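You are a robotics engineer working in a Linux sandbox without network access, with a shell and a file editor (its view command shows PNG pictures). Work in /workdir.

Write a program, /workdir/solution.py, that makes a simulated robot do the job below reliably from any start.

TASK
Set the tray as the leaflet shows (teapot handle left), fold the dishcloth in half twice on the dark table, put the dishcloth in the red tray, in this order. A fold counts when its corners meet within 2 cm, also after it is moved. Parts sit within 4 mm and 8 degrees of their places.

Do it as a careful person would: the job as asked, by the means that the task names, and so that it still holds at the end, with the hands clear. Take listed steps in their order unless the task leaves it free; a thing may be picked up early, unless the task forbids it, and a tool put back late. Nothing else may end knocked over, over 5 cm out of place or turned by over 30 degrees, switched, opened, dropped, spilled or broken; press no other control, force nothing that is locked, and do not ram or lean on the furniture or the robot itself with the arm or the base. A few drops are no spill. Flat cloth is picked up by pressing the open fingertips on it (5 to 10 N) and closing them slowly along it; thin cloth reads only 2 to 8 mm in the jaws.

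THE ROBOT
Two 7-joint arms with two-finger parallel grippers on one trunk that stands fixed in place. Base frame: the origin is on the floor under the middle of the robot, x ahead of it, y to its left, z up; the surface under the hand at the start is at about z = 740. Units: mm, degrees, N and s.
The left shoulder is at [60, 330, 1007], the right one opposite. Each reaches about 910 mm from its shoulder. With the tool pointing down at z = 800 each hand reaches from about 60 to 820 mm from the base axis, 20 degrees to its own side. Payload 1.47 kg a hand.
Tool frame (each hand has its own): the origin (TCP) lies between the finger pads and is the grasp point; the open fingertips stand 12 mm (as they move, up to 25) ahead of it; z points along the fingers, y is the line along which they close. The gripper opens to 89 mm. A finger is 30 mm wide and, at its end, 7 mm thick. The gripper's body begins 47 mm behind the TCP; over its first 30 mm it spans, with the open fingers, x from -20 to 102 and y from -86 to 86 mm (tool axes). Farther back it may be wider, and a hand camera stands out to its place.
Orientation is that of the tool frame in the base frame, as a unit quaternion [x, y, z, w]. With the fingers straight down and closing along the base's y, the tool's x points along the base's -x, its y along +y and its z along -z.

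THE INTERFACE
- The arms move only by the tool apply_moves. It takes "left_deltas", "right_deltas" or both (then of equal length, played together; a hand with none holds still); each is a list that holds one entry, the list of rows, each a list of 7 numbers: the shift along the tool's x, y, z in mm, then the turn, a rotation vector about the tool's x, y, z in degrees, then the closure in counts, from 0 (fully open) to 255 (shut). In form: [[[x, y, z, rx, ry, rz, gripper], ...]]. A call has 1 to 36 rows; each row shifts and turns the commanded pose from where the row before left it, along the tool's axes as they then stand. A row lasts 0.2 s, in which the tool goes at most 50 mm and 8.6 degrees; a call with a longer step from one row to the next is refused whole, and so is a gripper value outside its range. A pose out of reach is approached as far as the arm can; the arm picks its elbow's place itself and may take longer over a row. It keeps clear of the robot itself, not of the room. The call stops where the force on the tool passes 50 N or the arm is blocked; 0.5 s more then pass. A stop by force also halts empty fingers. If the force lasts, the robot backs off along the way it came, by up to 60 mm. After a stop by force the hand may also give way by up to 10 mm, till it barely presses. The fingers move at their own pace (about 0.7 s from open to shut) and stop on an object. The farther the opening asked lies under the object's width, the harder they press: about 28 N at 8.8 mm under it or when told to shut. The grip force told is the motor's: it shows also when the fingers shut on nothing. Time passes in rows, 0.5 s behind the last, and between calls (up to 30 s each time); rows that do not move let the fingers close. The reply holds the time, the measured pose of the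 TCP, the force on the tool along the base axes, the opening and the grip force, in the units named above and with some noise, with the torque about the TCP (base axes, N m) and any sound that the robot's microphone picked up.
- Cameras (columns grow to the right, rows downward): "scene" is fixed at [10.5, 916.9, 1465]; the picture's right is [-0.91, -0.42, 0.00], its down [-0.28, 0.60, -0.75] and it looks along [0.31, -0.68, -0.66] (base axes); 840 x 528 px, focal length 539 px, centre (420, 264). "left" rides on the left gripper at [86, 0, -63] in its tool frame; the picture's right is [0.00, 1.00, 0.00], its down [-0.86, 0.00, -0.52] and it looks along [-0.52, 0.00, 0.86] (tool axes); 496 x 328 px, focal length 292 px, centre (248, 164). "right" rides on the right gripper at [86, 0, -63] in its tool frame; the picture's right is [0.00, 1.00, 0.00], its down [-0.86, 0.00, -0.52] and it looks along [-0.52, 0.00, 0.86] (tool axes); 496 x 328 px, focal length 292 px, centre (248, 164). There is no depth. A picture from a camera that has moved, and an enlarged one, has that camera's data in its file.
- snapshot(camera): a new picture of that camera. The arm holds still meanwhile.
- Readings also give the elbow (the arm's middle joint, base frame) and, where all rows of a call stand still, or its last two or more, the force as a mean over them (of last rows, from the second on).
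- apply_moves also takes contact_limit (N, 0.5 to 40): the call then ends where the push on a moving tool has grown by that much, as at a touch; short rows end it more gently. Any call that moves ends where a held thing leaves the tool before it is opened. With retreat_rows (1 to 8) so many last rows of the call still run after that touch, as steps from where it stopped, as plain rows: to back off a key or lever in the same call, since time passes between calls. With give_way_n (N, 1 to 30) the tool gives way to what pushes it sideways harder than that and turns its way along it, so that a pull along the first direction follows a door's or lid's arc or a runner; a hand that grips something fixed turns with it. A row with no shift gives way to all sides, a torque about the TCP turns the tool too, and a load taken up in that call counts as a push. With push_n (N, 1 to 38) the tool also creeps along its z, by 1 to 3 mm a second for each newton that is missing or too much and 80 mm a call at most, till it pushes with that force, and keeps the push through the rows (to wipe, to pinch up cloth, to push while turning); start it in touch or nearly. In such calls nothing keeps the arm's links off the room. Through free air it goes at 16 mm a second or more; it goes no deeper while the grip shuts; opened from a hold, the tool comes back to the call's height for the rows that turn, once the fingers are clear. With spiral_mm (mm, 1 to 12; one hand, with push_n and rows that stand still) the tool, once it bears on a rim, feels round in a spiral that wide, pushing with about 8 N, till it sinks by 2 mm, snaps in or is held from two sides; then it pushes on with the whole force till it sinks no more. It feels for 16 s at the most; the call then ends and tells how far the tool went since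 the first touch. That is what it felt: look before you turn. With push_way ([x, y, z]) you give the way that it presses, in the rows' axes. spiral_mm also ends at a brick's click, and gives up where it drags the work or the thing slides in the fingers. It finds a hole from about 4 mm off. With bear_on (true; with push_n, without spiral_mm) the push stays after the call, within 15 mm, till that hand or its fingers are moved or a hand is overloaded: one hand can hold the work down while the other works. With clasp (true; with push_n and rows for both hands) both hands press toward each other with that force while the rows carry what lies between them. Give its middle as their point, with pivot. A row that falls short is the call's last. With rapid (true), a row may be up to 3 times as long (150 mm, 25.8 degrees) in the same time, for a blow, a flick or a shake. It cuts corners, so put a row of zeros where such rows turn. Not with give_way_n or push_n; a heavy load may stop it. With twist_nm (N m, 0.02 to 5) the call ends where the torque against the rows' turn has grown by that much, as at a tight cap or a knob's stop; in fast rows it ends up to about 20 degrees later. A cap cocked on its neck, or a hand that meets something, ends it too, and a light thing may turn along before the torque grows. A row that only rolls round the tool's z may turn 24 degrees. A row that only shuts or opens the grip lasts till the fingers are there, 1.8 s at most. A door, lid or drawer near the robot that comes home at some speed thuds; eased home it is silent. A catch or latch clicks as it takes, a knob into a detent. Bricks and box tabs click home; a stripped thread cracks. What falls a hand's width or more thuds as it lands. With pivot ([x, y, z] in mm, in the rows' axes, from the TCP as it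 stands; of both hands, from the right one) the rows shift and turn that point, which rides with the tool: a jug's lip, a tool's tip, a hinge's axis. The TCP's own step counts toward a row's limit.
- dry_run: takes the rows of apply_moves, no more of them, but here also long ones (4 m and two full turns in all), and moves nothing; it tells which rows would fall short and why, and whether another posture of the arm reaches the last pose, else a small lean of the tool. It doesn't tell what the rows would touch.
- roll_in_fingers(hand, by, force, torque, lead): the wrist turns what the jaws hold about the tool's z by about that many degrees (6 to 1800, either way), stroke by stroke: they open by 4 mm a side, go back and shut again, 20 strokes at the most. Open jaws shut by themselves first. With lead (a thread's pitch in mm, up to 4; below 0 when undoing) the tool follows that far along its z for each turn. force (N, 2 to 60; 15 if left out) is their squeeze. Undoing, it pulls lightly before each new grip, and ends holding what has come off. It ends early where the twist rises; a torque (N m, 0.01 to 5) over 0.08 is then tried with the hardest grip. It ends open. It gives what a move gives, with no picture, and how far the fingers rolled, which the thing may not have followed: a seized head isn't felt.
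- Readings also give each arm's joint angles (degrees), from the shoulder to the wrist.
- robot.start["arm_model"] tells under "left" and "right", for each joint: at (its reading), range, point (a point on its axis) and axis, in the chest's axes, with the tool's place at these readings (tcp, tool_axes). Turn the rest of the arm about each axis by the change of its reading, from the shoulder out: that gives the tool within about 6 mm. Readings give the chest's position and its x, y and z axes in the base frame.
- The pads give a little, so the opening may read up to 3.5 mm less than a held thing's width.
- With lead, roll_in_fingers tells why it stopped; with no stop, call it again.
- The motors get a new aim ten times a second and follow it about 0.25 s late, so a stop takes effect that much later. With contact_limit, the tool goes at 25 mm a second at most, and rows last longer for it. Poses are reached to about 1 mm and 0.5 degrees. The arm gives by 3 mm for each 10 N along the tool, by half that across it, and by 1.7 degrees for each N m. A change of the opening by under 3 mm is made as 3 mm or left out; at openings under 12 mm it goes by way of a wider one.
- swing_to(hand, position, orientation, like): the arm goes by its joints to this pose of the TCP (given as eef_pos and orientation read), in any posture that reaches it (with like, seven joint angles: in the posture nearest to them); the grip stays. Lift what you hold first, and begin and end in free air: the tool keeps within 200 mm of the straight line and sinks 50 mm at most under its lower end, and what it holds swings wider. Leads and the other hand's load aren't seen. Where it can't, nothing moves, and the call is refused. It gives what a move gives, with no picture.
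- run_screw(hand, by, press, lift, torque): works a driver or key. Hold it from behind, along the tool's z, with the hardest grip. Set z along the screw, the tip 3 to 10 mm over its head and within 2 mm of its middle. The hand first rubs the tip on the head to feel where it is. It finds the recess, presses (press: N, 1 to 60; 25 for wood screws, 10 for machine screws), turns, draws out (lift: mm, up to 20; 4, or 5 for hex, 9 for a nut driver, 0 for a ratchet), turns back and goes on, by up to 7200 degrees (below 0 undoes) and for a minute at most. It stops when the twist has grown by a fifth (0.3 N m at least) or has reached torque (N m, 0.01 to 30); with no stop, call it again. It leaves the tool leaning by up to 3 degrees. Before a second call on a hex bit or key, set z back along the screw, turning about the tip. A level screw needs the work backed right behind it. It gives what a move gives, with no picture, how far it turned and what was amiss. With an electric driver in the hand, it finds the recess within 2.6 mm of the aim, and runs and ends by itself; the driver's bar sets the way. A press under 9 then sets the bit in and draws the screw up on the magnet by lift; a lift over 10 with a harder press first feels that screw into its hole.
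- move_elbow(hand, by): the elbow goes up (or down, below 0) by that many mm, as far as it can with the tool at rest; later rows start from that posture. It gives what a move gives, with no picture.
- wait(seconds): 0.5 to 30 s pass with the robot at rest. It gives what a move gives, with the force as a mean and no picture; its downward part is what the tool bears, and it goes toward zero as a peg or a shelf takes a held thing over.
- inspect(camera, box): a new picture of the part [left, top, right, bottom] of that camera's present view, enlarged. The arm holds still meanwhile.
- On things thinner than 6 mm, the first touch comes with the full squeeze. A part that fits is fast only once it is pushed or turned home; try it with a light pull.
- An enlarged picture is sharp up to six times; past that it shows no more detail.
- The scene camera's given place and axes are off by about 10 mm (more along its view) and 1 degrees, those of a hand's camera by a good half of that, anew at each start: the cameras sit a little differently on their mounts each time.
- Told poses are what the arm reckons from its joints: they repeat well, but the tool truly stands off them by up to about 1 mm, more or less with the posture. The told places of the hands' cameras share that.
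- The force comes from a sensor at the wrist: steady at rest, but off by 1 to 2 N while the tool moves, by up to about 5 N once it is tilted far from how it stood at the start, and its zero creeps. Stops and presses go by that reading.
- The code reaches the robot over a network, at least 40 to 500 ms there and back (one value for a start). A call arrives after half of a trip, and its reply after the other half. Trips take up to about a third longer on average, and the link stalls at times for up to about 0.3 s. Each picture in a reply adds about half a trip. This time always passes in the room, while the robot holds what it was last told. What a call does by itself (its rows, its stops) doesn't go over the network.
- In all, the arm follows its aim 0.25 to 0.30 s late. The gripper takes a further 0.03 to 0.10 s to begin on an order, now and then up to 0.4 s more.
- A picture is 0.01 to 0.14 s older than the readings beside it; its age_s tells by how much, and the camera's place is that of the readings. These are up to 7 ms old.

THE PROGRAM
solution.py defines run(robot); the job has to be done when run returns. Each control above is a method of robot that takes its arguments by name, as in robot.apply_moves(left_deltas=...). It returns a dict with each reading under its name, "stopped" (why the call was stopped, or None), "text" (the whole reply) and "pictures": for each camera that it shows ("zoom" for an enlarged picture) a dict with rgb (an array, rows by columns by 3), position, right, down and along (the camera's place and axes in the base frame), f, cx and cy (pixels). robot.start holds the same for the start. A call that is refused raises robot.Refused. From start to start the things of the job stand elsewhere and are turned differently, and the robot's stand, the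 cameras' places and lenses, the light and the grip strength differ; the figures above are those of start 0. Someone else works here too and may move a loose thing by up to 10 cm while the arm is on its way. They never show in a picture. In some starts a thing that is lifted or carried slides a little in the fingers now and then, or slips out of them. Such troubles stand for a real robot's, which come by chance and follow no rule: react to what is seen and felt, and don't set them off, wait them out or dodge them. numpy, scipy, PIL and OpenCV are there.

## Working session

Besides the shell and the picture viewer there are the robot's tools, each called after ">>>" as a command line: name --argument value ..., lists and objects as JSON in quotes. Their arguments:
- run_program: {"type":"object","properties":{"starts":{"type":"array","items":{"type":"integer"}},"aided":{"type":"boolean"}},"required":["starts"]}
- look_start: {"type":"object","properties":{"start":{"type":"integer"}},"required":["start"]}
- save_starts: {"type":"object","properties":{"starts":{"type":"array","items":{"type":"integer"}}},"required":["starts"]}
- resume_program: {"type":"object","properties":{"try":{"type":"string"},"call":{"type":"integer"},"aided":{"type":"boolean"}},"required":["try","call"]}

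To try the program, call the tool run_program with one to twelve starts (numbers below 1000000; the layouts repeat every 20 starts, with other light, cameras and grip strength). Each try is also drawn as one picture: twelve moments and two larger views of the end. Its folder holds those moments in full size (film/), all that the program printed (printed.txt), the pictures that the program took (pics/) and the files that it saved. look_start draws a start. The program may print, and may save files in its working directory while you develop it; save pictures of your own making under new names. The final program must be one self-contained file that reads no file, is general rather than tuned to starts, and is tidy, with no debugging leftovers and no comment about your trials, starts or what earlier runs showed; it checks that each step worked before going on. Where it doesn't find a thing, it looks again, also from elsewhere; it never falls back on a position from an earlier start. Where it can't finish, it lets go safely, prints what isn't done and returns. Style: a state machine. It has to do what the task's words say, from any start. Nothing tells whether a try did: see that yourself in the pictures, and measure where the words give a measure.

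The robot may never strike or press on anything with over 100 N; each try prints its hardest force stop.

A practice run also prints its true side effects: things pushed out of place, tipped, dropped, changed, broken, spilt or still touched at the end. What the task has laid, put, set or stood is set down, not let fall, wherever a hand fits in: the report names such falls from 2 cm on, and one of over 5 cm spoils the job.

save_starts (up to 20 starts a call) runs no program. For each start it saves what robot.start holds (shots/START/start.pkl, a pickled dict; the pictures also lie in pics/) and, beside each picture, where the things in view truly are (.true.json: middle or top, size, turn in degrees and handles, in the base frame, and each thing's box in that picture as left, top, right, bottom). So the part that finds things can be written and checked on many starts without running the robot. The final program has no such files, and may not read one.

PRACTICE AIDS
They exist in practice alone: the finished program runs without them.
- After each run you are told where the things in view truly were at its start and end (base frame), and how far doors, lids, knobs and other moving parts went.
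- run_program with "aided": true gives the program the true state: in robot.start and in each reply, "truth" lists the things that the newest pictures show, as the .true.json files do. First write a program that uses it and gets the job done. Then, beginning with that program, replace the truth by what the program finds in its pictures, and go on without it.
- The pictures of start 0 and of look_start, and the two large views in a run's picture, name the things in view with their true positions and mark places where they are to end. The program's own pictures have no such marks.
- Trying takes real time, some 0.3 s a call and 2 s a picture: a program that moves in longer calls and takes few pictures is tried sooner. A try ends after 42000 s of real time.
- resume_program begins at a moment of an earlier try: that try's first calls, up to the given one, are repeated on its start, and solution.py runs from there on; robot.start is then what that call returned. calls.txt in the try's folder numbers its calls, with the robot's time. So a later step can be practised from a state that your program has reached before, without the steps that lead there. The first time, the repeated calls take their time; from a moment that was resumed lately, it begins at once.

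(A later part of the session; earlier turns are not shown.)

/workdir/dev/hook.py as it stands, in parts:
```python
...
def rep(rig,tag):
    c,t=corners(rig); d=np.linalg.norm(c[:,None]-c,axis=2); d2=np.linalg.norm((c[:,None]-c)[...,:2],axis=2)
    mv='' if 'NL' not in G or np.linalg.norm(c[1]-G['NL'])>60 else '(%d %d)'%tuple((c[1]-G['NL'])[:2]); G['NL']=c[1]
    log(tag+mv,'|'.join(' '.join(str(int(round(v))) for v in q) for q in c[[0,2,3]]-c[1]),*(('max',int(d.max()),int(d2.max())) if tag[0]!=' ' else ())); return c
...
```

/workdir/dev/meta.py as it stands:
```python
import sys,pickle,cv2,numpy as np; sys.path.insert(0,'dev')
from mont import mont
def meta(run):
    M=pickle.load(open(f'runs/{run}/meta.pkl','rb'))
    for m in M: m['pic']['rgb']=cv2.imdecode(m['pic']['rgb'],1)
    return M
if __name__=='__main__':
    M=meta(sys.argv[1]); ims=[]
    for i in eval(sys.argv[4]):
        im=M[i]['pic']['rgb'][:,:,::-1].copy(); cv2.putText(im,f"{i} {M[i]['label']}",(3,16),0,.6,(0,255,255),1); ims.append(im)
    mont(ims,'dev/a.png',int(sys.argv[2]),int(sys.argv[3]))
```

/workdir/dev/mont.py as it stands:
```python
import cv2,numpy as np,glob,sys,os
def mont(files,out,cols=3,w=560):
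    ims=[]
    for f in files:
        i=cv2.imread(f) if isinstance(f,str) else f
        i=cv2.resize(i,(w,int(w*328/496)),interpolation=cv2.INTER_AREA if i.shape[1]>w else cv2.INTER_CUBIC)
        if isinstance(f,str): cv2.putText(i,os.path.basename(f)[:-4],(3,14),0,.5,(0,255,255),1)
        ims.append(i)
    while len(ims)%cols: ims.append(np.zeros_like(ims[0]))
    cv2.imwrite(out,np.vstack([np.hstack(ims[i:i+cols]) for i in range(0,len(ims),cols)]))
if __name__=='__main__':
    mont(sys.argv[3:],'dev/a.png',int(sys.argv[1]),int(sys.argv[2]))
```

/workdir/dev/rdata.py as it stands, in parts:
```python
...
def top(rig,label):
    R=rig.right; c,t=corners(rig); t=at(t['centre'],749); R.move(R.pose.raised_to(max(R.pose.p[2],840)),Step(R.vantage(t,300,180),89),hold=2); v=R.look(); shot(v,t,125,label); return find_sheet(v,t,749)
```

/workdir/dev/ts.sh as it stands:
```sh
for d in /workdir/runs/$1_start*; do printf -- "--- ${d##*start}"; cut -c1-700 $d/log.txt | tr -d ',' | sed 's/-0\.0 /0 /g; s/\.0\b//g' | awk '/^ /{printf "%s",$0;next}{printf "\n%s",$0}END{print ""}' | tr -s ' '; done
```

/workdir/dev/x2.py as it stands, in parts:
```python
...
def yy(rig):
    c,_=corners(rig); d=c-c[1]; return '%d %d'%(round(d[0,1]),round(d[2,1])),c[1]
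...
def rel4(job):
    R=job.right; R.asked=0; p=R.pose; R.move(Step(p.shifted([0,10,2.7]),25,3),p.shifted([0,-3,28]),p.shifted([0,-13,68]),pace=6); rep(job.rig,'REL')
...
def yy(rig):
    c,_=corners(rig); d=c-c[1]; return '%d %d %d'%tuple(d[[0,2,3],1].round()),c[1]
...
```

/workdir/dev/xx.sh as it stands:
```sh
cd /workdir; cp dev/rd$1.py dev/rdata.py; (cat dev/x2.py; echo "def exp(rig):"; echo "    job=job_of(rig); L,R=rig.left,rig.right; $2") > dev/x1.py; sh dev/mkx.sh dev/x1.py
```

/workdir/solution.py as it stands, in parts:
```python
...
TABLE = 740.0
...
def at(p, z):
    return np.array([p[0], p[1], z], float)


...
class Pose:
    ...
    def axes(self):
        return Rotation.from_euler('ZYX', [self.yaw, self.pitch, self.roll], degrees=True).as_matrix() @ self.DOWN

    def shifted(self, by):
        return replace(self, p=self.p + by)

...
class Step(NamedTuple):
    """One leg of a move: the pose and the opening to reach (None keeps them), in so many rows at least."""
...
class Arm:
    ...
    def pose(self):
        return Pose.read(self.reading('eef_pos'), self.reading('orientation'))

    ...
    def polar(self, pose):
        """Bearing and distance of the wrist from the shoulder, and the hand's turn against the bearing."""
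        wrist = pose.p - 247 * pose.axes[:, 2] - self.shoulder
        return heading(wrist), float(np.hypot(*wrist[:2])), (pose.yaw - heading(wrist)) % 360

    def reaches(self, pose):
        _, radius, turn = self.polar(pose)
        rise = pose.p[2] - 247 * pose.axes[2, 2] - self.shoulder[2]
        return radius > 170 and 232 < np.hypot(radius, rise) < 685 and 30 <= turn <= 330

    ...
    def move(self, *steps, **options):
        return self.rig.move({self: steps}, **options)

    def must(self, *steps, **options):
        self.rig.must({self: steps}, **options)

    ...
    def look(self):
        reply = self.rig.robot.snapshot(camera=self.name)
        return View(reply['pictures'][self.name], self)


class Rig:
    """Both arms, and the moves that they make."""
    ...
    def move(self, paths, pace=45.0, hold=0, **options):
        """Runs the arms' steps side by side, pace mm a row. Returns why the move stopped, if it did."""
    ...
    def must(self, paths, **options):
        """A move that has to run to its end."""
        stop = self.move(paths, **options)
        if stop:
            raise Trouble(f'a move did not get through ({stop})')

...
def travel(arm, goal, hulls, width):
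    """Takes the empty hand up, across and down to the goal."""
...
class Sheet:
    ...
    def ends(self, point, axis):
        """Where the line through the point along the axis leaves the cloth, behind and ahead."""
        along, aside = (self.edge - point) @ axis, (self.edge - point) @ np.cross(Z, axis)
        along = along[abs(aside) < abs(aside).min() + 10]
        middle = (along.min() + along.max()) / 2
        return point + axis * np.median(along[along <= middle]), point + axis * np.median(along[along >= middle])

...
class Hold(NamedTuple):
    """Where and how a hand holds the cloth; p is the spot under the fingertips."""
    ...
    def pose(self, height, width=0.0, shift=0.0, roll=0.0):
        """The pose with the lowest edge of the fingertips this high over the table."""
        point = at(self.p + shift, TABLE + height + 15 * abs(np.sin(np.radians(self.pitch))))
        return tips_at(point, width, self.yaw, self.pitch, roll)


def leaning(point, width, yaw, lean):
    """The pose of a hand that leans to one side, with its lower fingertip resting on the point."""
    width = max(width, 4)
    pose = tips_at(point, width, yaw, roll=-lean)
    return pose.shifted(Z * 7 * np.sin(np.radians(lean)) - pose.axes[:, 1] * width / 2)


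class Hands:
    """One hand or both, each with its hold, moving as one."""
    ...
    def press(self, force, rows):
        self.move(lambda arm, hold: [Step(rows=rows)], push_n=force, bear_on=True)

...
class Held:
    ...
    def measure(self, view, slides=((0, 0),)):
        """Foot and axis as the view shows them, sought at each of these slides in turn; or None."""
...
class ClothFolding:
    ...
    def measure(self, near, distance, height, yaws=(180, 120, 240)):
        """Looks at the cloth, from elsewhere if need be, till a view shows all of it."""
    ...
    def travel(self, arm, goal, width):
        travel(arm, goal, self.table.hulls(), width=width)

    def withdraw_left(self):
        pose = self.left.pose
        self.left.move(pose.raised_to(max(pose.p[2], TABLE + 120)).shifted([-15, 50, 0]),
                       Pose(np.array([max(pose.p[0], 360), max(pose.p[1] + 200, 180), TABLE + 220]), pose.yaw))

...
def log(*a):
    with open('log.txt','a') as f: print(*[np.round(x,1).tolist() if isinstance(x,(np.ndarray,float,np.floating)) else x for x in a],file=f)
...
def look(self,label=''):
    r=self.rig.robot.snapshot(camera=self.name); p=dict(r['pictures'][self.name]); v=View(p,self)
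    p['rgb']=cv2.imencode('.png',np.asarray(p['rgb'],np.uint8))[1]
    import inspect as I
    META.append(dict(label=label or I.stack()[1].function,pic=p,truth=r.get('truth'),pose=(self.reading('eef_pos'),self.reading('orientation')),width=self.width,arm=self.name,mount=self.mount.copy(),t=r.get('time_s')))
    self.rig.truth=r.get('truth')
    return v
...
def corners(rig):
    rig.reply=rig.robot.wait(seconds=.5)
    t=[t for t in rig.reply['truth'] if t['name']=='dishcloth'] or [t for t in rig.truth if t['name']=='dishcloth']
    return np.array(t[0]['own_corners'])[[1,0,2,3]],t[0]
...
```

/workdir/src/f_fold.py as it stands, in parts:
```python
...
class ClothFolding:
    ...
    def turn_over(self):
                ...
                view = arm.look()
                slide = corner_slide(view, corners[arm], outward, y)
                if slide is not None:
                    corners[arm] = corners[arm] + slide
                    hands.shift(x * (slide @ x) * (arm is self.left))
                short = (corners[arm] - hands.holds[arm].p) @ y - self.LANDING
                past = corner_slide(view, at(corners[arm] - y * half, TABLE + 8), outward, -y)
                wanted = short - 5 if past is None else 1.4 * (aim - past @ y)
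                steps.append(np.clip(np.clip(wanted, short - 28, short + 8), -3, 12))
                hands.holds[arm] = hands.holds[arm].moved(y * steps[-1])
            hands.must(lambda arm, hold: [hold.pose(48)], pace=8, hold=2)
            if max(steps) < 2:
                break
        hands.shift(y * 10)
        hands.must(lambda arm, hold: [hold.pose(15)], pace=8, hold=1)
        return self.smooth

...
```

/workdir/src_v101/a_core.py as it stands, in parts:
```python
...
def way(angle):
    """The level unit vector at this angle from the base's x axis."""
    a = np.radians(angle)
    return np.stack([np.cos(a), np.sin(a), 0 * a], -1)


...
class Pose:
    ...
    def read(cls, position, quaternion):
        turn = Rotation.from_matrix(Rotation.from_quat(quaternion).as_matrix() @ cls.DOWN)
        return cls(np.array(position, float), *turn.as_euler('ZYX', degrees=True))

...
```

View /workdir/dev/a.png

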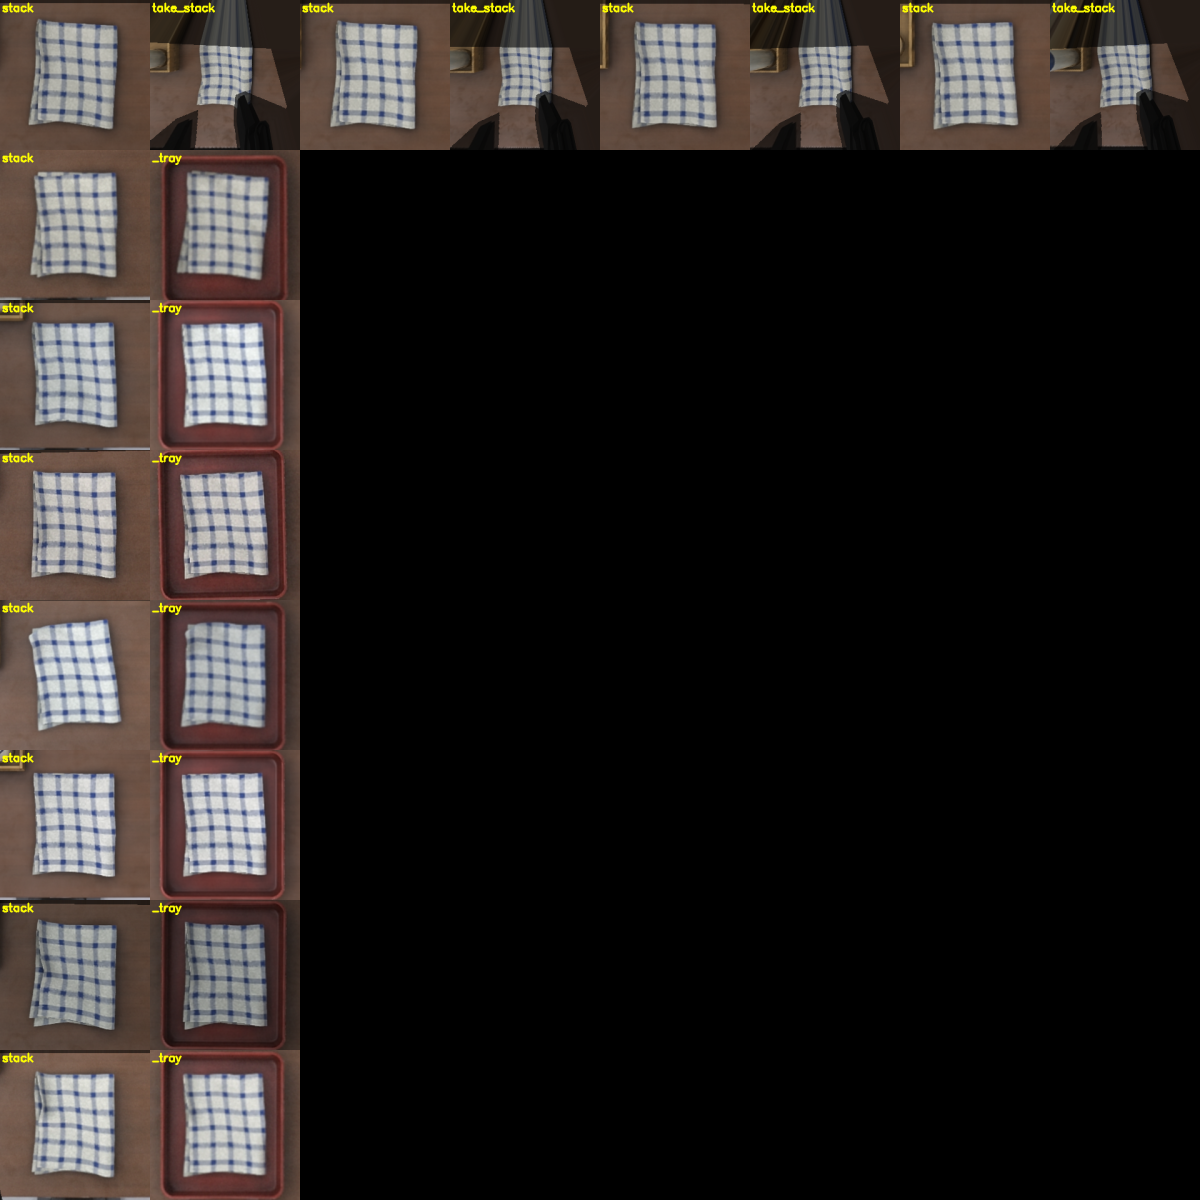

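```bash
cd /workdir; python3 dev/mkr.py 122_180; cp dev/rdata.py dev/rd180.py; awk '$2+0>590 && $2+0<622 || NR==1' runs/122_start180/calls.txt | cut -c1-110 | head -30; sed -n 335,365p runs/122_start180/calls.txt | cut -c1-120; cat dev/mkx.sh dev/lab.py dev/cmp.py
```

```text
1 3.7 s swing_to
345 591.5 s apply_moves
346 593.4 s apply_moves
347 595.5 s apply_moves
348 599.2 s apply_moves
349 599.3 s snapshot
350 600.7 s wait
351 604.4 s apply_moves
352 604.5 s snapshot
353 609.0 s apply_moves
354 609.1 s snapshot
355 611.2 s apply_moves
356 614.0 s apply_moves
357 617.2 s apply_moves
358 619.1 s apply_moves
335 567.4 s apply_moves
336 569.5 s apply_moves
337 571.4 s apply_moves
338 573.1 s apply_moves
339 576.0 s apply_moves
340 578.7 s apply_moves
341 580.6 s apply_moves
342 583.7 s apply_moves
343 585.8 s apply_moves
344 588.4 s apply_moves
345 591.5 s apply_moves
346 593.4 s apply_moves
347 595.5 s apply_moves
348 599.2 s apply_moves
349 599.3 s snapshot
350 600.7 s wait
351 604.4 s apply_moves
352 604.5 s snapshot
353 609.0 s apply_moves
354 609.1 s snapshot
355 611.2 s apply_moves
356 614.0 s apply_moves
357 617.2 s apply_moves
358 619.1 s apply_moves
359 622.1 s swing_to
360 625.8 s apply_moves
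361 626.0 s snapshot
362 628.5 s swing_to
363 633.0 s apply_moves
364 633.1 s snapshot
365 637.1 s apply_moves
cd /workdir; cat src/[a-g]_*.py dev/devtools.py dev/pars.py dev/hook.py dev/x0.py dev/rdata.py $1 > solution.py; python3 -c "import solution"
import sys; sys.path.insert(0,'dev')
from meta import *
# lab.py cols width label arm index runs...
ims=[]
for r in sys.argv[6:]:
    M=[(k,m) for k,m in enumerate(meta(r.replace('_','_start'))) if m['label'].startswith(sys.argv[3]) and m['arm'][0] in sys.argv[4]]
    for i in eval('['+sys.argv[5]+']'):
        k,m=M[i]; im=m['pic']['rgb'][:,:,::-1].copy(); cv2.putText(im,f"{r} {k}",(3,18),0,.7,(0,255,255),2); ims.append(im)
mont(ims,'dev/a.png',int(sys.argv[1]),int(sys.argv[2]))
import sys; sys.path.insert(0,'dev')
from meta import *
ims=[]
for a in sys.argv[3:]:
    r,ii=a.split(':'); M=meta(r.replace('_','_start'))
    for i in eval('['+ii+']'):
        im=M[i]['pic']['rgb'][:,:,::-1].copy(); cv2.putText(im,f"{r} {i} {M[i]['label']}",(3,16),0,.6,(0,255,255),1); ims.append(im)
mont(ims,'dev/a.png',int(sys.argv[1]),int(sys.argv[2]))
```

```bash
cd /workdir; sh dev/xx.sh 180 "beak(job,path=((-14,34,0),(-4,24,0),(5,15,0),(12,8,0),(20,0,0)),pics=True)"
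```

```text
(no output)
```

>>> resume_program --try "122_start180" --call 350 --aided true

```text
start 180: the program ran to its end; ended at 634 s after 28 calls; force stops 0; side effects: none; picture: runs/123_start180/film.png
truly, at the start (base frame, mm): clay teapot middle [306.0, 307.0, 772.0], turned 4.0 degrees; tea strainer middle [249.0, 138.0, 758.0], turned 90.0 degrees; teapot lid middle [247.0, 55.0, 756.0], turned 78.0 degrees; green tea caddy middle [328.0, 168.0, 775.0], turned 87.0 degrees; caddy lid middle [338.0, 66.0, 750.0], turned 70.0 degrees; tasting cup middle [541.0, 437.0, 765.0], turned 134.0 degrees; tasting cup middle [255.0, 472.0, 765.0], turned -59.0 degrees; tasting cup middle [371.0, 447.0, 765.0], turned 74.0 degrees; tasting cup middle [432.0, 537.0, 765.0], turned -119.0 degrees; dishcloth middle [378.0, -133.0, 741.0], its own corners [[205.0, 13.0, 741.0], [200.0, -261.0, 741.0], [543.0, -273.0, 741.0], [548.0, 1.0, 742.0]], 100% lying open; dark table top [530.0, 0.0, 740.0], turned -90.0 degrees; bamboo tea tray middle [485.0, 225.0, 748.0], turned -90.0 degrees; tea tray leaflet middle [755.0, 148.0, 873.0], turned -90.0 degrees; red tray middle [400.0, -400.0, 755.0], turned -90.0 degrees
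truly, at the end (base frame, mm): clay teapot middle [532.0, 271.0, 780.0], turned 178.0 degrees; tea strainer middle [520.0, 245.0, 796.0], turned 99.0 degrees; teapot lid middle [521.0, 244.0, 823.0], turned 138.0 degrees; green tea caddy middle [526.0, 137.0, 783.0], turned 78.0 degrees; caddy lid middle [526.0, 137.0, 814.0], turned 80.0 degrees; tasting cup middle [433.0, 193.0, 773.0], turned 24.0 degrees; tasting cup middle [433.0, 257.0, 773.0], turned 141.0 degrees; tasting cup middle [433.0, 128.0, 773.0], turned 23.0 degrees; tasting cup middle [433.0, 322.0, 773.0], turned -59.0 degrees; dishcloth middle [389.0, -44.0, 744.0], its own corners [[308.0, 33.0, 743.0], [316.0, 29.0, 750.0], [317.0, 17.0, 749.0], [316.0, 29.0, 741.0]], 27% lying open; dark table top [530.0, 0.0, 740.0], turned -90.0 degrees; bamboo tea tray middle [485.0, 225.0, 748.0], turned -90.0 degrees; red tray middle [400.0, -400.0, 755.0], turned -90.0 degrees; tea tray leaflet middle [755.0, 148.0, 873.0], turned -90.0 degrees
```

```bash
cd /workdir; sh dev/ts.sh 123; ls -d runs/123*; python3 dev/lab.py 3 496 beak r 0,1,2,3,4 $(ls -d runs/123* | sed 's/runs.//;s/_start/_/')
```

```text
--- 180
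42 0.8 20 lev -1.1 f 0.1 w 2.3 mv 9 : -5 -16 -5 > -4 -16 -4 > -4 -16 -4
runs/123_start180
```

View /workdir/dev/a.png

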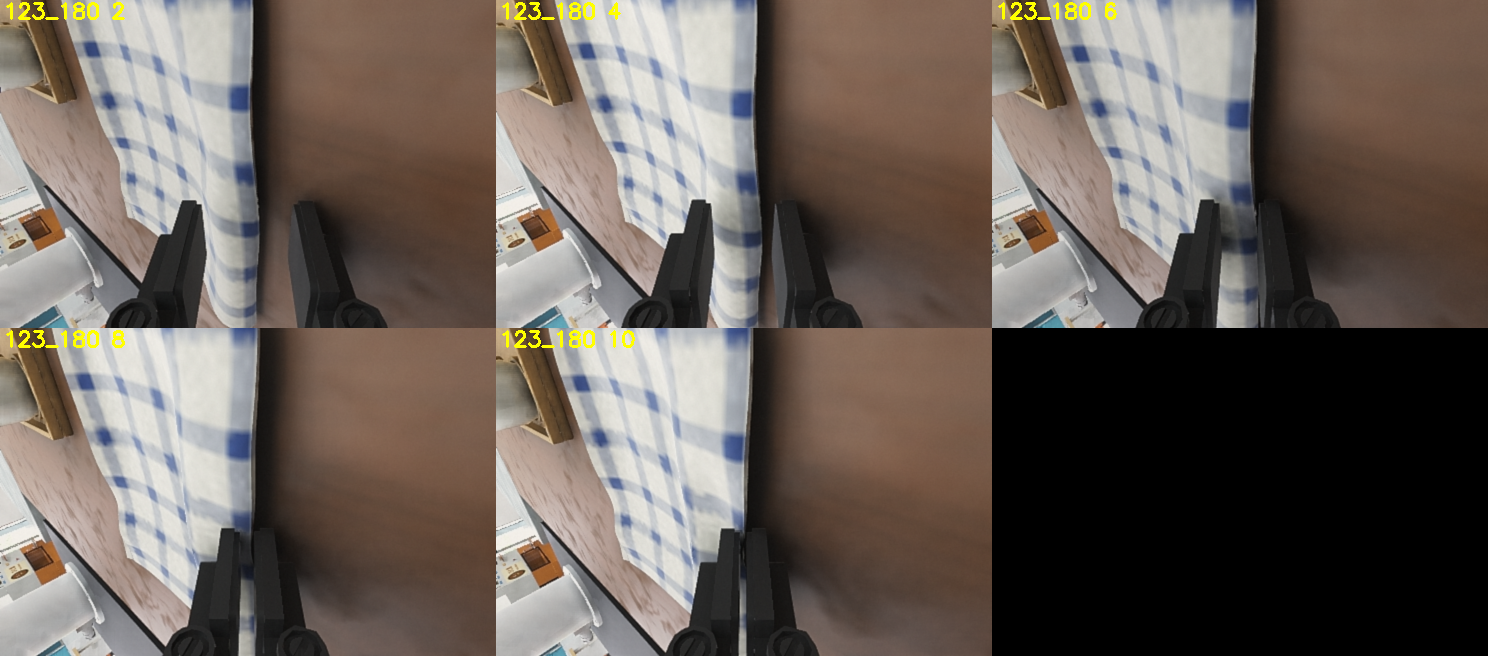

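```bash
cd /workdir; cat >> dev/x2.py <<'E'

def pinbeak(job,lean=42,lev=.8,path=((-14,34,0),(5,22,0),(16,16,0),(16,0,0)),pin=62,F=4,carry=False):
    rig=job.rig; arm=R=rig.right; L=rig.left; sheet=job.measure(at(corners(rig)[1]['centre'],TABLE),330,9); crease=sheet.ends(sheet.centre,sheet.y)[0]; a,p0=yy(rig)
    def step(depth,width,height,lean=lean): return Step(leaning(at(crease+sheet.y*depth,TABLE+height),width,sheet.turn+180,lean),width)
    d0,w0,_=path[0]; job.travel(arm,step(d0,w0,80).pose,w0); arm.must(step(d0,w0,6),pace=15,hold=2); arm.move(step(d0,w0,-6),pace=1,contact_limit=3)
    level=arm.pose.p[2]-step(d0,w0,0).pose.p[2]; arm.move(step(d0,w0,level+lev))
    if pin:
        h=Hold(crease+sheet.y*pin,sheet.turn+90,25); log(' reach',L.reaches(h.pose(10,60)),L.polar(h.pose(10,60)))
        h=Hold(crease+sheet.y*pin,sheet.turn+270,-20); log(' reach',L.reaches(h.pose(10,60)),L.polar(h.pose(10,60)), h.pose(10,60).axes[:,2])
        H=Hands(rig,{L:h}); job.travel(L,h.pose(70,60,Y*60),60); L.must(h.pose(40,60),h.pose(14,60),pace=12,hold=1); H.press(F,6)
    for d,w,hh in path[1:]: arm.move(step(d,w,level+lev+hh),pace=3,hold=1); R.look('beak')
    if pin: L.move(L.pose.shifted([0,10,40]),pace=12); job.withdraw_left()
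    R.look('beak'); w=R.width; b,p1=yy(rig); mv=(p1-p0)[1]; log(lean,path[-1][0],'w',w,'mv',int(mv),':',a,'>',b)
    go(job.lay_in_tray)
E
python3 - <<'E'
import sys; sys.path.insert(0,'/workdir')
from solution import *
r=Rig(type('R',(),{'start':{}}))
for x,y in ((390,-50),(400,-150),(390,50)):
  for yaw,p in ((90,25),(270,-20),(270,0),(0,0),(180,0),(90,0)):
    q=Hold(np.array([x,y,740.]),yaw,p).pose(10,60); print(x,y,yaw,p,r.left.reaches(q),np.round(r.left.polar(q)),q.axes[:,2].round(2),q.axes[:,0].round(2))
E
```

```text
390 -50 90 25 True [-39. 424. 129.] [-0.   -0.42 -0.91] [-0.   -0.91  0.42]
390 -50 270 -20 True [-41. 438. 311.] [-0.   -0.34 -0.94] [ 0.    0.94 -0.34]
390 -50 270 0 True [-49. 503. 319.] [ 0.  0. -1.] [0. 1. 0.]
390 -50 0 0 True [-49. 503.  49.] [ 0.  0. -1.] [-1.  0.  0.]
390 -50 180 0 True [-49. 503. 229.] [ 0.  0. -1.] [ 1. -0.  0.]
390 -50 90 0 True [-49. 503. 139.] [ 0.  0. -1.] [-0. -1.  0.]
400 -150 90 25 True [-47. 500. 137.] [-0.   -0.42 -0.91] [-0.   -0.91  0.42]
400 -150 270 -20 True [-49. 516. 319.] [-0.   -0.34 -0.94] [ 0.    0.94 -0.34]
400 -150 270 0 True [-55. 588. 325.] [ 0.  0. -1.] [0. 1. 0.]
400 -150 0 0 True [-55. 588.  55.] [ 0.  0. -1.] [-1.  0.  0.]
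400 -150 180 0 True [-55. 588. 235.] [ 0.  0. -1.] [ 1. -0.  0.]
400 -150 90 0 True [-55. 588. 145.] [ 0.  0. -1.] [-0. -1.  0.]
390 50 90 25 True [-27. 370. 117.] [-0.   -0.42 -0.91] [-0.   -0.91  0.42]
390 50 270 -20 True [-30. 380. 300.] [-0.   -0.34 -0.94] [ 0.    0.94 -0.34]
390 50 270 0 True [-40. 433. 310.] [ 0.  0. -1.] [0. 1. 0.]
390 50 0 0 True [-40. 433.  40.] [ 0.  0. -1.] [-1.  0.  0.]
390 50 180 0 True [-40. 433. 220.] [ 0.  0. -1.] [ 1. -0.  0.]
390 50 90 0 True [-40. 433. 130.] [ 0.  0. -1.] [-0. -1.  0.]
```

```bash
cd /workdir; python3 - <<'E'
s=open('dev/x2.py').read()
s=s.replace("""        h=Hold(crease+sheet.y*pin,sheet.turn+90,25); log(' reach',L.reaches(h.pose(10,60)),L.polar(h.pose(10,60)))
        h=Hold(crease+sheet.y*pin,sheet.turn+270,-20); log(' reach',L.reaches(h.pose(10,60)),L.polar(h.pose(10,60)), h.pose(10,60).axes[:,2])
""","        h=Hold(crease+sheet.y*pin,sheet.turn+270,-12)\n")
open('dev/x2.py','w').write(s)
s=open('src/f_fold.py').read()
s=s.replace("short + 8), -3, 12))","short + 8), 0, 12))")
open('src/f_fold.py','w').write(s)
E
sh dev/xx.sh 180 "pinbeak(job)"
```

```text
(no output)
```

>>> resume_program --try "122_start180" --call 350 --aided true

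```text
start 180: the program ran to its end; ended at 683 s after 40 calls; force stops 0; side effects: none; picture: runs/124_start180/film.png
truly, at the start (base frame, mm): clay teapot middle [306.0, 307.0, 772.0], turned 4.0 degrees; tea strainer middle [249.0, 138.0, 758.0], turned 90.0 degrees; teapot lid middle [247.0, 55.0, 756.0], turned 78.0 degrees; green tea caddy middle [328.0, 168.0, 775.0], turned 87.0 degrees; caddy lid middle [338.0, 66.0, 750.0], turned 70.0 degrees; tasting cup middle [541.0, 437.0, 765.0], turned 134.0 degrees; tasting cup middle [255.0, 472.0, 765.0], turned -59.0 degrees; tasting cup middle [371.0, 447.0, 765.0], turned 74.0 degrees; tasting cup middle [432.0, 537.0, 765.0], turned -119.0 degrees; dishcloth middle [378.0, -133.0, 741.0], its own corners [[205.0, 13.0, 741.0], [200.0, -261.0, 741.0], [543.0, -273.0, 741.0], [548.0, 1.0, 742.0]], 100% lying open; dark table top [530.0, 0.0, 740.0], turned -90.0 degrees; bamboo tea tray middle [485.0, 225.0, 748.0], turned -90.0 degrees; tea tray leaflet middle [755.0, 148.0, 873.0], turned -90.0 degrees; red tray middle [400.0, -400.0, 755.0], turned -90.0 degrees
truly, at the end (base frame, mm): clay teapot middle [532.0, 271.0, 780.0], turned 178.0 degrees; tea strainer middle [520.0, 245.0, 796.0], turned 99.0 degrees; teapot lid middle [521.0, 244.0, 823.0], turned 138.0 degrees; green tea caddy middle [526.0, 137.0, 783.0], turned 78.0 degrees; caddy lid middle [526.0, 137.0, 814.0], turned 80.0 degrees; tasting cup middle [433.0, 193.0, 773.0], turned 24.0 degrees; tasting cup middle [433.0, 257.0, 773.0], turned 141.0 degrees; tasting cup middle [433.0, 128.0, 773.0], turned 23.0 degrees; tasting cup middle [433.0, 322.0, 773.0], turned -59.0 degrees; dishcloth middle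 [411.0, -403.0, 749.0], its own corners [[342.0, -316.0, 748.0], [346.0, -322.0, 753.0], [332.0, -352.0, 754.0], [349.0, -320.0, 746.0]], 29% lying open; dark table top [530.0, 0.0, 740.0], turned -90.0 degrees; towel basket top [400.0, -400.0, 745.0], turned -90.0 degrees; bamboo tea tray middle [485.0, 225.0, 748.0], turned -90.0 degrees; red tray middle [400.0, -400.0, 755.0], turned -90.0 degrees; tea tray leaflet middle [755.0, 148.0, 873.0], turned -90.0 degrees
```

```bash
cd /workdir; sh dev/xx.sh 167 "pinbeak(job)"
```

```text
(no output)
```

>>> resume_program --try "101_start167" --call 261 --aided true

```text
start 167: the program ran to its end; ended at 569 s after 40 calls; force stops 0; side effects: none; picture: runs/125_start167/film.png
truly, at the start (base frame, mm): clay teapot middle [389.0, 343.0, 772.0], turned -6.0 degrees; tea strainer middle [338.0, 209.0, 758.0], turned 98.0 degrees; teapot lid middle [331.0, 126.0, 756.0], turned 94.0 degrees; green tea caddy middle [435.0, 198.0, 775.0], turned 83.0 degrees; caddy lid middle [452.0, 122.0, 750.0], turned 83.0 degrees; tasting cup middle [645.0, 488.0, 765.0], turned 62.0 degrees; tasting cup middle [624.0, 588.0, 765.0], turned 146.0 degrees; tasting cup middle [429.0, 483.0, 765.0], turned -67.0 degrees; tasting cup middle [451.0, 575.0, 765.0], turned -150.0 degrees; dishcloth middle [532.0, -87.0, 741.0], its own corners [[365.0, 66.0, 741.0], [349.0, -206.0, 741.0], [691.0, -233.0, 741.0], [707.0, 41.0, 742.0]], 100% lying open; dark table top [630.0, 50.0, 740.0], turned -90.0 degrees; towel basket top [500.0, -350.0, 745.0], turned -90.0 degrees; bamboo tea tray middle [585.0, 275.0, 748.0], turned -90.0 degrees; red tray middle [500.0, -350.0, 755.0], turned -90.0 degrees
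truly, at the end (base frame, mm): clay teapot middle [630.0, 322.0, 780.0], turned -177.0 degrees; teapot lid middle [619.0, 294.0, 823.0], turned -165.0 degrees; green tea caddy middle [625.0, 186.0, 783.0], turned 63.0 degrees; caddy lid middle [625.0, 186.0, 814.0], turned 84.0 degrees; tasting cup middle [533.0, 244.0, 773.0], turned -98.0 degrees; tasting cup middle [534.0, 371.0, 773.0], turned -114.0 degrees; tasting cup middle [532.0, 179.0, 773.0], turned -99.0 degrees; tasting cup middle [533.0, 308.0, 773.0], turned -50.0 degrees; dishcloth middle [497.0, -354.0, 750.0], its own corners [[406.0, -294.0, 748.0], [416.0, -290.0, 754.0], [416.0, -305.0, 754.0], [413.0, -298.0, 746.0]], 28% lying open; dark table top [630.0, 50.0, 740.0], turned -90.0 degrees; towel basket top [500.0, -350.0, 745.0], turned -90.0 degrees; bamboo tea tray middle [585.0, 275.0, 748.0], turned -90.0 degrees; red tray middle [500.0, -350.0, 755.0], turned -90.0 degrees; tea tray leaflet middle [849.0, 274.0, 873.0], turned -87.0 degrees
```

```bash
cd /workdir; sh dev/ts.sh 124; sh dev/ts.sh 125; python3 dev/lab.py 4 380 beak r 0,1,2,3 124_180 125_167
```

```text
--- 180
42 16 w 8.4 mv 0 : -5 -16 -5 > -4 -20 -4
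_TRAY 4 -6 5|-10 -36 6|7 -4 -2 max 37 37 sz 178 155 st 5 5 
--- 167
42 16 w 4.3 mv 0 : 10 -7 -2 > 9 -8 -3
_TRAY 10 4 6|10 -11 6|7 -4 -2 max 16 15 sz 176 146 st -7 7 
```

View /workdir/dev/a.png

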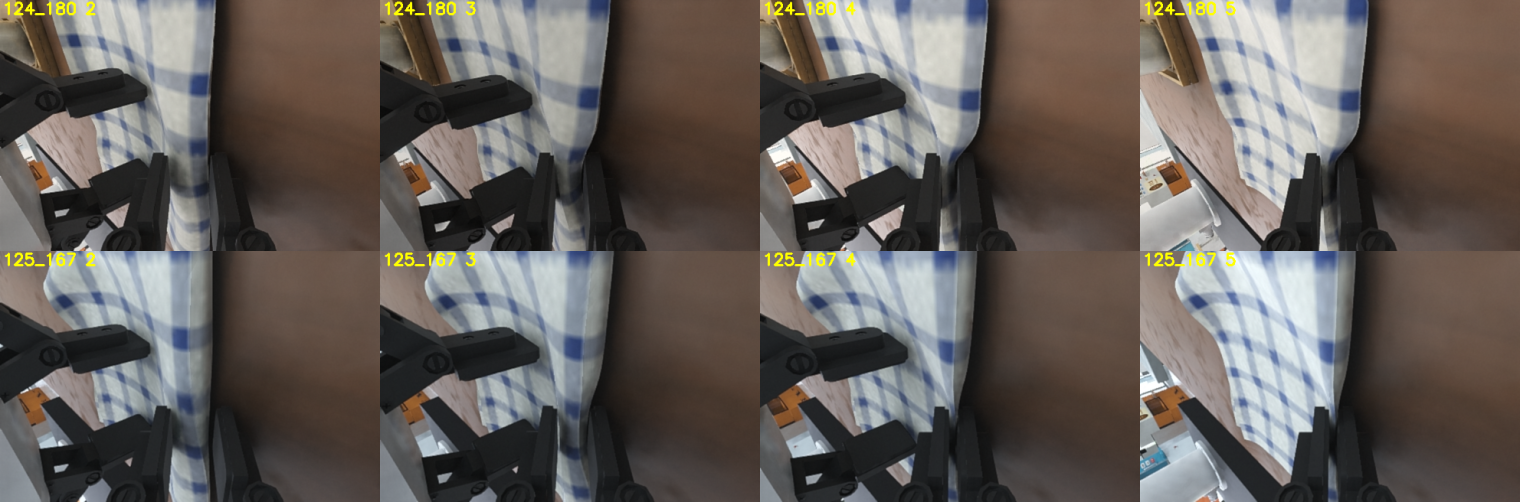

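```bash
cd /workdir; python3 - <<'E'
import sys; sys.path.insert(0,'dev')
from meta import *
M=meta('124_start180')
for k,m in enumerate(M):
    t=[t for t in m['truth'] if t['name']=='dishcloth']
    if t:
        c=np.array(t[0]['own_corners'])[[1,0,2,3]]; print(k,m['label'],(c[[0,2,3]]-c[1]).astype(int).tolist())
E
python3 dev/cmp.py 3 496 124_180:1,6,8
```

```text
0 job_of [[8, -5, 7], [10, -16, 5], [8, -5, -2]]
1 look_at [[8, -5, 7], [10, -16, 5], [8, -5, -2]]
2 beak [[8, -4, 7], [11, -15, 6], [9, -4, -2]]
3 beak [[8, -4, 7], [10, -16, 6], [9, -4, -2]]
4 beak [[8, -4, 6], [11, -17, 8], [9, -4, -2]]
5 beak [[7, -4, 6], [9, -20, 8], [8, -4, -2]]
6 look_at [[7, -6, 7], [-9, -37, 8], [8, -5, -2]]
7 look_at [[7, -6, 7], [-9, -37, 8], [8, -5, -2]]
8 look_at [[4, -6, 5], [-10, -36, 6], [7, -4, -2]]
9 look_at [[4, -6, 5], [-10, -36, 6], [7, -4, -2]]
```

View /workdir/dev/a.png

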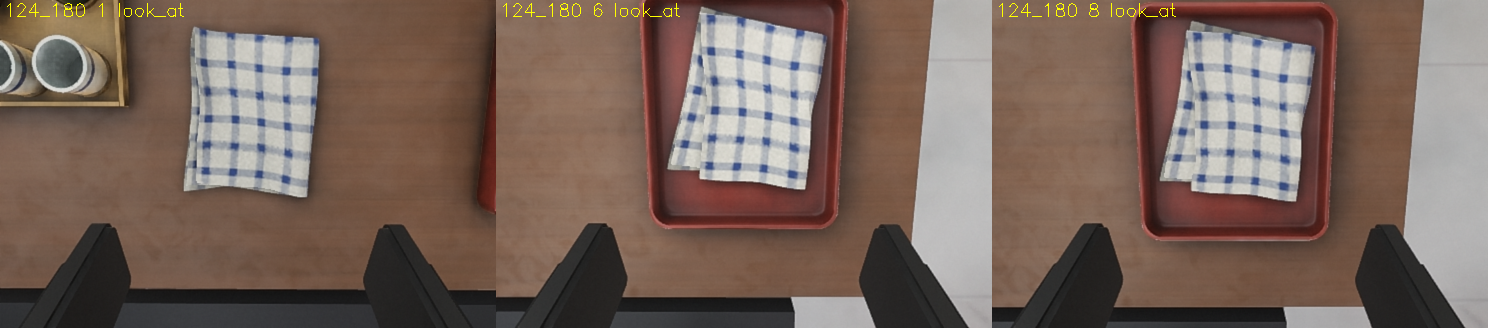

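```bash
cd /workdir; grep -H -E "lev .* mv|HELD" -A2 runs/*/log.txt | grep -E "mv|HELD| w |_TRAY|REL" | sed 's/runs.//;s/start//;s/.log.txt//' | cut -c1-100 | tail -70
```

```text
104_168:HELD 8 -1 8|-1 -26 8|13 -4 -1 max 27 26
104_168- w 2.3 [449.6, -413.9, 787.2]
105_167:HELD 9 16 7|2 -20 6|9 -1 -2 max 36 36
105_167- w 1.9 [500.4, -413.5, 779.2]
106_168:HELD 8 -1 8|-1 -26 8|13 -4 -1 max 27 26
106_168- w 2.3 [449.6, -413.9, 787.2]
107_168:42 1.8 20 lev -1.0 f 0.9 w 3.9 mv 10 : 3 -12 > 1 -17 > 1 -20
107_168:42 0.8 20 lev -1.0 f 0.3 w 3.1 mv 8 : 1 -20 > 1 -21 > 0 -21
107_168:42 0 20 lev -1.2 f 2.0 w 3.1 mv 10 : 0 -21 > 1 -18 > 1 -18
107_168:42 2.8 20 lev -1.2 f 1.4 w 3.6 mv 7 : 1 -18 > 0 -19 > 0 -19
107_168:42 3.8 20 lev -0.9 f 0.6 w 3.1 mv 6 : 0 -19 > 1 -18 > 1 -19
108_168:HELD 12 1 6|8 -15 5|11 -3 -1 max 17 17
108_168- w 3.9 [402.4, -70.8, 765.4] 177.6
109_167:HELD 9 12 7|4 -5 10|9 -3 -1 max 17 17
109_167- w 5.7 [419.8, -47.5, 766.8] 180.0
110_168:HELD 12 1 6|8 -15 5|11 -3 -1 max 17 17
110_168- w 3.9 [402.4, -70.8, 765.4] 177.6
121_168:lev -0.9 f 0 0 0 0 3 w 6.8 mv 5 : 3 -12 -3 > 1 -24 -3 > -3 -28 -3
121_168:lev -0.8 f 0 1 0 0 4 w 3.9 mv 1 : -3 -28 -3 > -2 -32 -3 > -1 -31 -3
121_168:lev -0.9 f 0 0 0 1 6 w 3.6 mv 1 : -1 -31 -3 > -1 -34 -4 > -1 -33 -3
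123_180:42 0.8 20 lev -1.1 f 0.1 w 2.3 mv 9 : -5 -16 -5 > -4 -16 -4 > -4 -16 -4
```

```bash
cd /workdir; tail -42 runs/124_start180/calls.txt | awk '{printf "%s %s %s; ",$1,$2,substr($4,1,4)}'; cat >> dev/x2.py <<'E'

def carry4(job,path=((190,58,42),(140,60,42),(95,62,42),(55,59,42),(20,56,42),(-45,42,30),(-60,22,15),(-60,12,15)),pace=12):
    rig=job.rig; R=arm=rig.right; R.asked=0; rep(rig,'HELD'); red=job.table.red_tray
    for b,h,l in path: arm.must(leaning(red.centre+[0,b,h],0,180,l),pace=pace); rep(rig,' %d w%.1f'%(b,R.width)); R.look('c')
    rel4(job); top(rig,'r')
E
sh dev/xx.sh 180 "carry4(job)"
```

```text
349 599.3 snap; 350 600.7 wait; 351 600.9 snap; 352 602.1 wait; 353 603.2 wait; 354 605.8 appl; 355 605.9 snap; 356 607.3 wait; 357 611.0 appl; 358 613.1 appl; 359 615.7 appl; 360 616.6 appl; 361 622.7 appl; 362 625.4 appl; 363 627.3 appl; 364 629.7 appl; 365 629.9 snap; 366 631.6 appl; 367 631.7 snap; 368 633.6 appl; 369 633.7 snap; 370 635.3 appl; 371 637.4 appl; 372 637.5 snap; 373 638.7 wait; 374 646.0 appl; 375 648.0 appl; 376 652.1 appl; 377 654.6 appl; 378 654.7 snap; 379 657.4 appl; 380 657.6 snap; 381 663.1 appl; 382 665.1 appl; 383 667.8 appl; 384 671.3 appl; 385 673.0 appl; 386 677.9 appl; 387 678.0 snap; 388 680.7 appl; 389 680.8 snap; 390 682.5 wait; 
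```

>>> resume_program --try "124_start180" --call 373 --aided true

```text
start 180: the program ran to its end; ended at 673 s after 32 calls; force stops 0; side effects: none; picture: runs/126_start180/film.png
truly, at the start (base frame, mm): clay teapot middle [306.0, 307.0, 772.0], turned 4.0 degrees; tea strainer middle [249.0, 138.0, 758.0], turned 90.0 degrees; teapot lid middle [247.0, 55.0, 756.0], turned 78.0 degrees; green tea caddy middle [328.0, 168.0, 775.0], turned 87.0 degrees; caddy lid middle [338.0, 66.0, 750.0], turned 70.0 degrees; tasting cup middle [541.0, 437.0, 765.0], turned 134.0 degrees; tasting cup middle [255.0, 472.0, 765.0], turned -59.0 degrees; tasting cup middle [371.0, 447.0, 765.0], turned 74.0 degrees; tasting cup middle [432.0, 537.0, 765.0], turned -119.0 degrees; dishcloth middle [378.0, -133.0, 741.0], its own corners [[205.0, 13.0, 741.0], [200.0, -261.0, 741.0], [543.0, -273.0, 741.0], [548.0, 1.0, 742.0]], 100% lying open; dark table top [530.0, 0.0, 740.0], turned -90.0 degrees; bamboo tea tray middle [485.0, 225.0, 748.0], turned -90.0 degrees; tea tray leaflet middle [755.0, 148.0, 873.0], turned -90.0 degrees; red tray middle [400.0, -400.0, 755.0], turned -90.0 degrees
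truly, at the end (base frame, mm): clay teapot middle [532.0, 271.0, 780.0], turned 178.0 degrees; tea strainer middle [520.0, 245.0, 796.0], turned 99.0 degrees; teapot lid middle [521.0, 244.0, 823.0], turned 138.0 degrees; green tea caddy middle [526.0, 137.0, 783.0], turned 78.0 degrees; caddy lid middle [526.0, 137.0, 814.0], turned 80.0 degrees; tasting cup middle [433.0, 193.0, 773.0], turned 24.0 degrees; tasting cup middle [433.0, 257.0, 773.0], turned 141.0 degrees; tasting cup middle [433.0, 128.0, 773.0], turned 23.0 degrees; tasting cup middle [433.0, 322.0, 773.0], turned -59.0 degrees; dishcloth middle [411.0, -403.0, 749.0], its own corners [[342.0, -315.0, 748.0], [348.0, -320.0, 755.0], [333.0, -351.0, 756.0], [349.0, -319.0, 746.0]], 29% lying open; dark table top [530.0, 0.0, 740.0], turned -90.0 degrees; towel basket top [400.0, -400.0, 745.0], turned -90.0 degrees; red tray middle [400.0, -400.0, 755.0], turned -90.0 degrees; bamboo tea tray middle [485.0, 225.0, 748.0], turned -90.0 degrees; tea tray leaflet middle [755.0, 148.0, 873.0], turned -90.0 degrees
```

```bash
cd /workdir; sh dev/ts.sh 126; python3 dev/lab.py 4 380 c r 0,1,2,3,4,5,6,7 126_180
```

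```text
--- 180
HELD 7 -4 6|9 -20 8|8 -4 -2 max 23 21 190 w7.5 8 -5 6|5 -30 9|8 -5 -2 140 w7.5(2 -52) 8 -4 6|4 -30 9|8 -4 -2 95 w7.5(2 -43) 8 -5 7|2 -33 8|8 -5 -2 55 w7.5(9 -23) 7 -5 6|-4 -34 2|8 -5 -2 20 w7.5(-1 -32) 7 -4 6|-4 -28 37|8 -4 0 -45 w7.5 7 -5 7|-7 -37 9|8 -4 -2 -60 w7.2(4 -6) 6 -5 7|-9 -37 8|7 -4 -2 -60 w8.1(0 0) 6 -6 7|-9 -37 8|7 -4 -2
REL(0 0) 6 -5 7|-9 -36 8|7 -4 -2 max 37 37
```

View /workdir/dev/a.png

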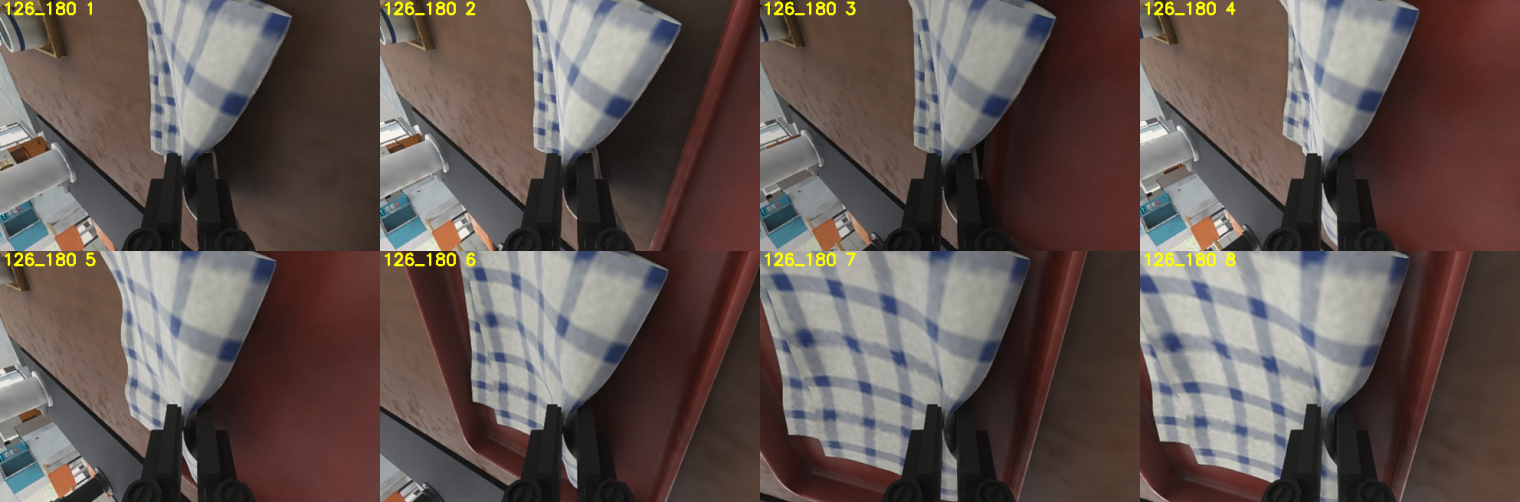

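```bash
cd /workdir; cat >> dev/x2.py <<'E'

def apex(job,ang=45,inset=0,lean=42,lev=.8,path=((-14,34),(8,15),(26,0)),real=True):
    rig=job.rig; arm=R=rig.right; s=job.measure(at(corners(rig)[1]['centre'],TABLE),330,9); rep(rig,'S')
    far=s.ends(s.centre-s.y*35,s.x)[1]; p=s.ends(far-s.x*max(inset,30),s.y)[0]+s.x*(max(inset,30)-inset); u=way(s.turn+90+ang)
    def step(depth,width,height): return Step(leaning(at(p+u*depth,TABLE+height),width,s.turn+180+ang,lean),width)
    d0,w0=path[0]; job.travel(arm,step(d0,w0,80).pose,w0); arm.must(step(d0,w0,6),pace=15,hold=2); arm.move(step(d0,w0,-6),pace=1,contact_limit=3)
    level=arm.pose.p[2]-step(d0,w0,0).pose.p[2]; R.look('c')
    arm.move(*[step(d,w,level+lev) for d,w in path],pace=3,hold=3); R.look('c'); rep(rig,' w%.1f'%R.width)
    if R.width<1.5: return
    red=job.table.red_tray; x=85-inset-(8 if ang else 0)
    def pose(b,h,l,w=0,back=0): return leaning(red.centre+[x,b,h]-way(90+ang)*back,w,180+ang,l)
    for q in ((190,58,42),(95,62,42),(20,56,42),(-45,42,30),(-60,22,15)): arm.must(pose(*q),pace=12); rep(rig,' w%.1f'%R.width); R.look('c')
    arm.move(pose(-60,12,15),pace=5,contact_limit=8)
    arm.move(Step(arm.pose.shifted(pose(0,0,15,25).p-pose(0,0,15).p),25,3),pose(-60,40,15,25,13),pose(-60,80,10,25,20),pace=6,hold=1); rep(rig,'REL'); top(rig,'r'); R.look('c')
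E
sh dev/xx.sh 168 "apex(job)"
```

```text
(no output)
```

>>> resume_program --try "101_start168" --call 258 --aided true

```text
start 168: the program ran to its end; ended at 480 s after 35 calls; force stops 0; side effects: none; picture: runs/127_start168/film.png
truly, at the start (base frame, mm): clay teapot middle [324.0, 327.0, 772.0], turned -3.0 degrees; tea strainer middle [302.0, 192.0, 758.0], turned 75.0 degrees; teapot lid middle [299.0, 106.0, 756.0], turned 96.0 degrees; green tea caddy middle [401.0, 210.0, 775.0], turned 91.0 degrees; caddy lid middle [417.0, 93.0, 750.0], turned -84.0 degrees; tasting cup middle [323.0, 465.0, 765.0], turned 72.0 degrees; tasting cup middle [492.0, 542.0, 765.0], turned -27.0 degrees; tasting cup middle [629.0, 555.0, 765.0], turned 134.0 degrees; tasting cup middle [429.0, 456.0, 765.0], turned -8.0 degrees; dishcloth middle [425.0, -88.0, 741.0], its own corners [[251.0, 57.0, 741.0], [248.0, -217.0, 741.0], [591.0, -227.0, 741.0], [594.0, 47.0, 742.0]], 100% lying open; dark table top [580.0, 50.0, 740.0], turned -90.0 degrees; towel basket top [450.0, -350.0, 745.0], turned -90.0 degrees; bamboo tea tray middle [535.0, 275.0, 748.0], turned -90.0 degrees; tea tray leaflet middle [762.0, 263.0, 873.0], turned -84.0 degrees
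truly, at the end (base frame, mm): clay teapot middle [581.0, 321.0, 780.0], turned 179.0 degrees; tea strainer middle [569.0, 296.0, 796.0], turned 105.0 degrees; teapot lid middle [569.0, 296.0, 823.0], turned 135.0 degrees; green tea caddy middle [575.0, 188.0, 783.0], turned 71.0 degrees; caddy lid middle [575.0, 188.0, 814.0], turned -114.0 degrees; tasting cup middle [482.0, 244.0, 773.0], turned -77.0 degrees; tasting cup middle [482.0, 308.0, 773.0], turned 73.0 degrees; tasting cup middle [483.0, 372.0, 773.0], turned 145.0 degrees; tasting cup middle [483.0, 180.0, 773.0], turned -48.0 degrees; dishcloth middle [485.0, -330.0, 752.0], its own corners [[440.0, -253.0, 788.0], [448.0, -256.0, 788.0], [435.0, -258.0, 772.0], [450.0, -254.0, 778.0]], 26% lying open; dark table top [580.0, 50.0, 740.0], turned -90.0 degrees; towel basket top [450.0, -350.0, 745.0], turned -90.0 degrees; red tray middle [450.0, -350.0, 755.0], turned -90.0 degrees; bamboo tea tray middle [535.0, 275.0, 748.0], turned -90.0 degrees; tea tray leaflet middle [762.0, 263.0, 873.0], turned -84.0 degrees
```

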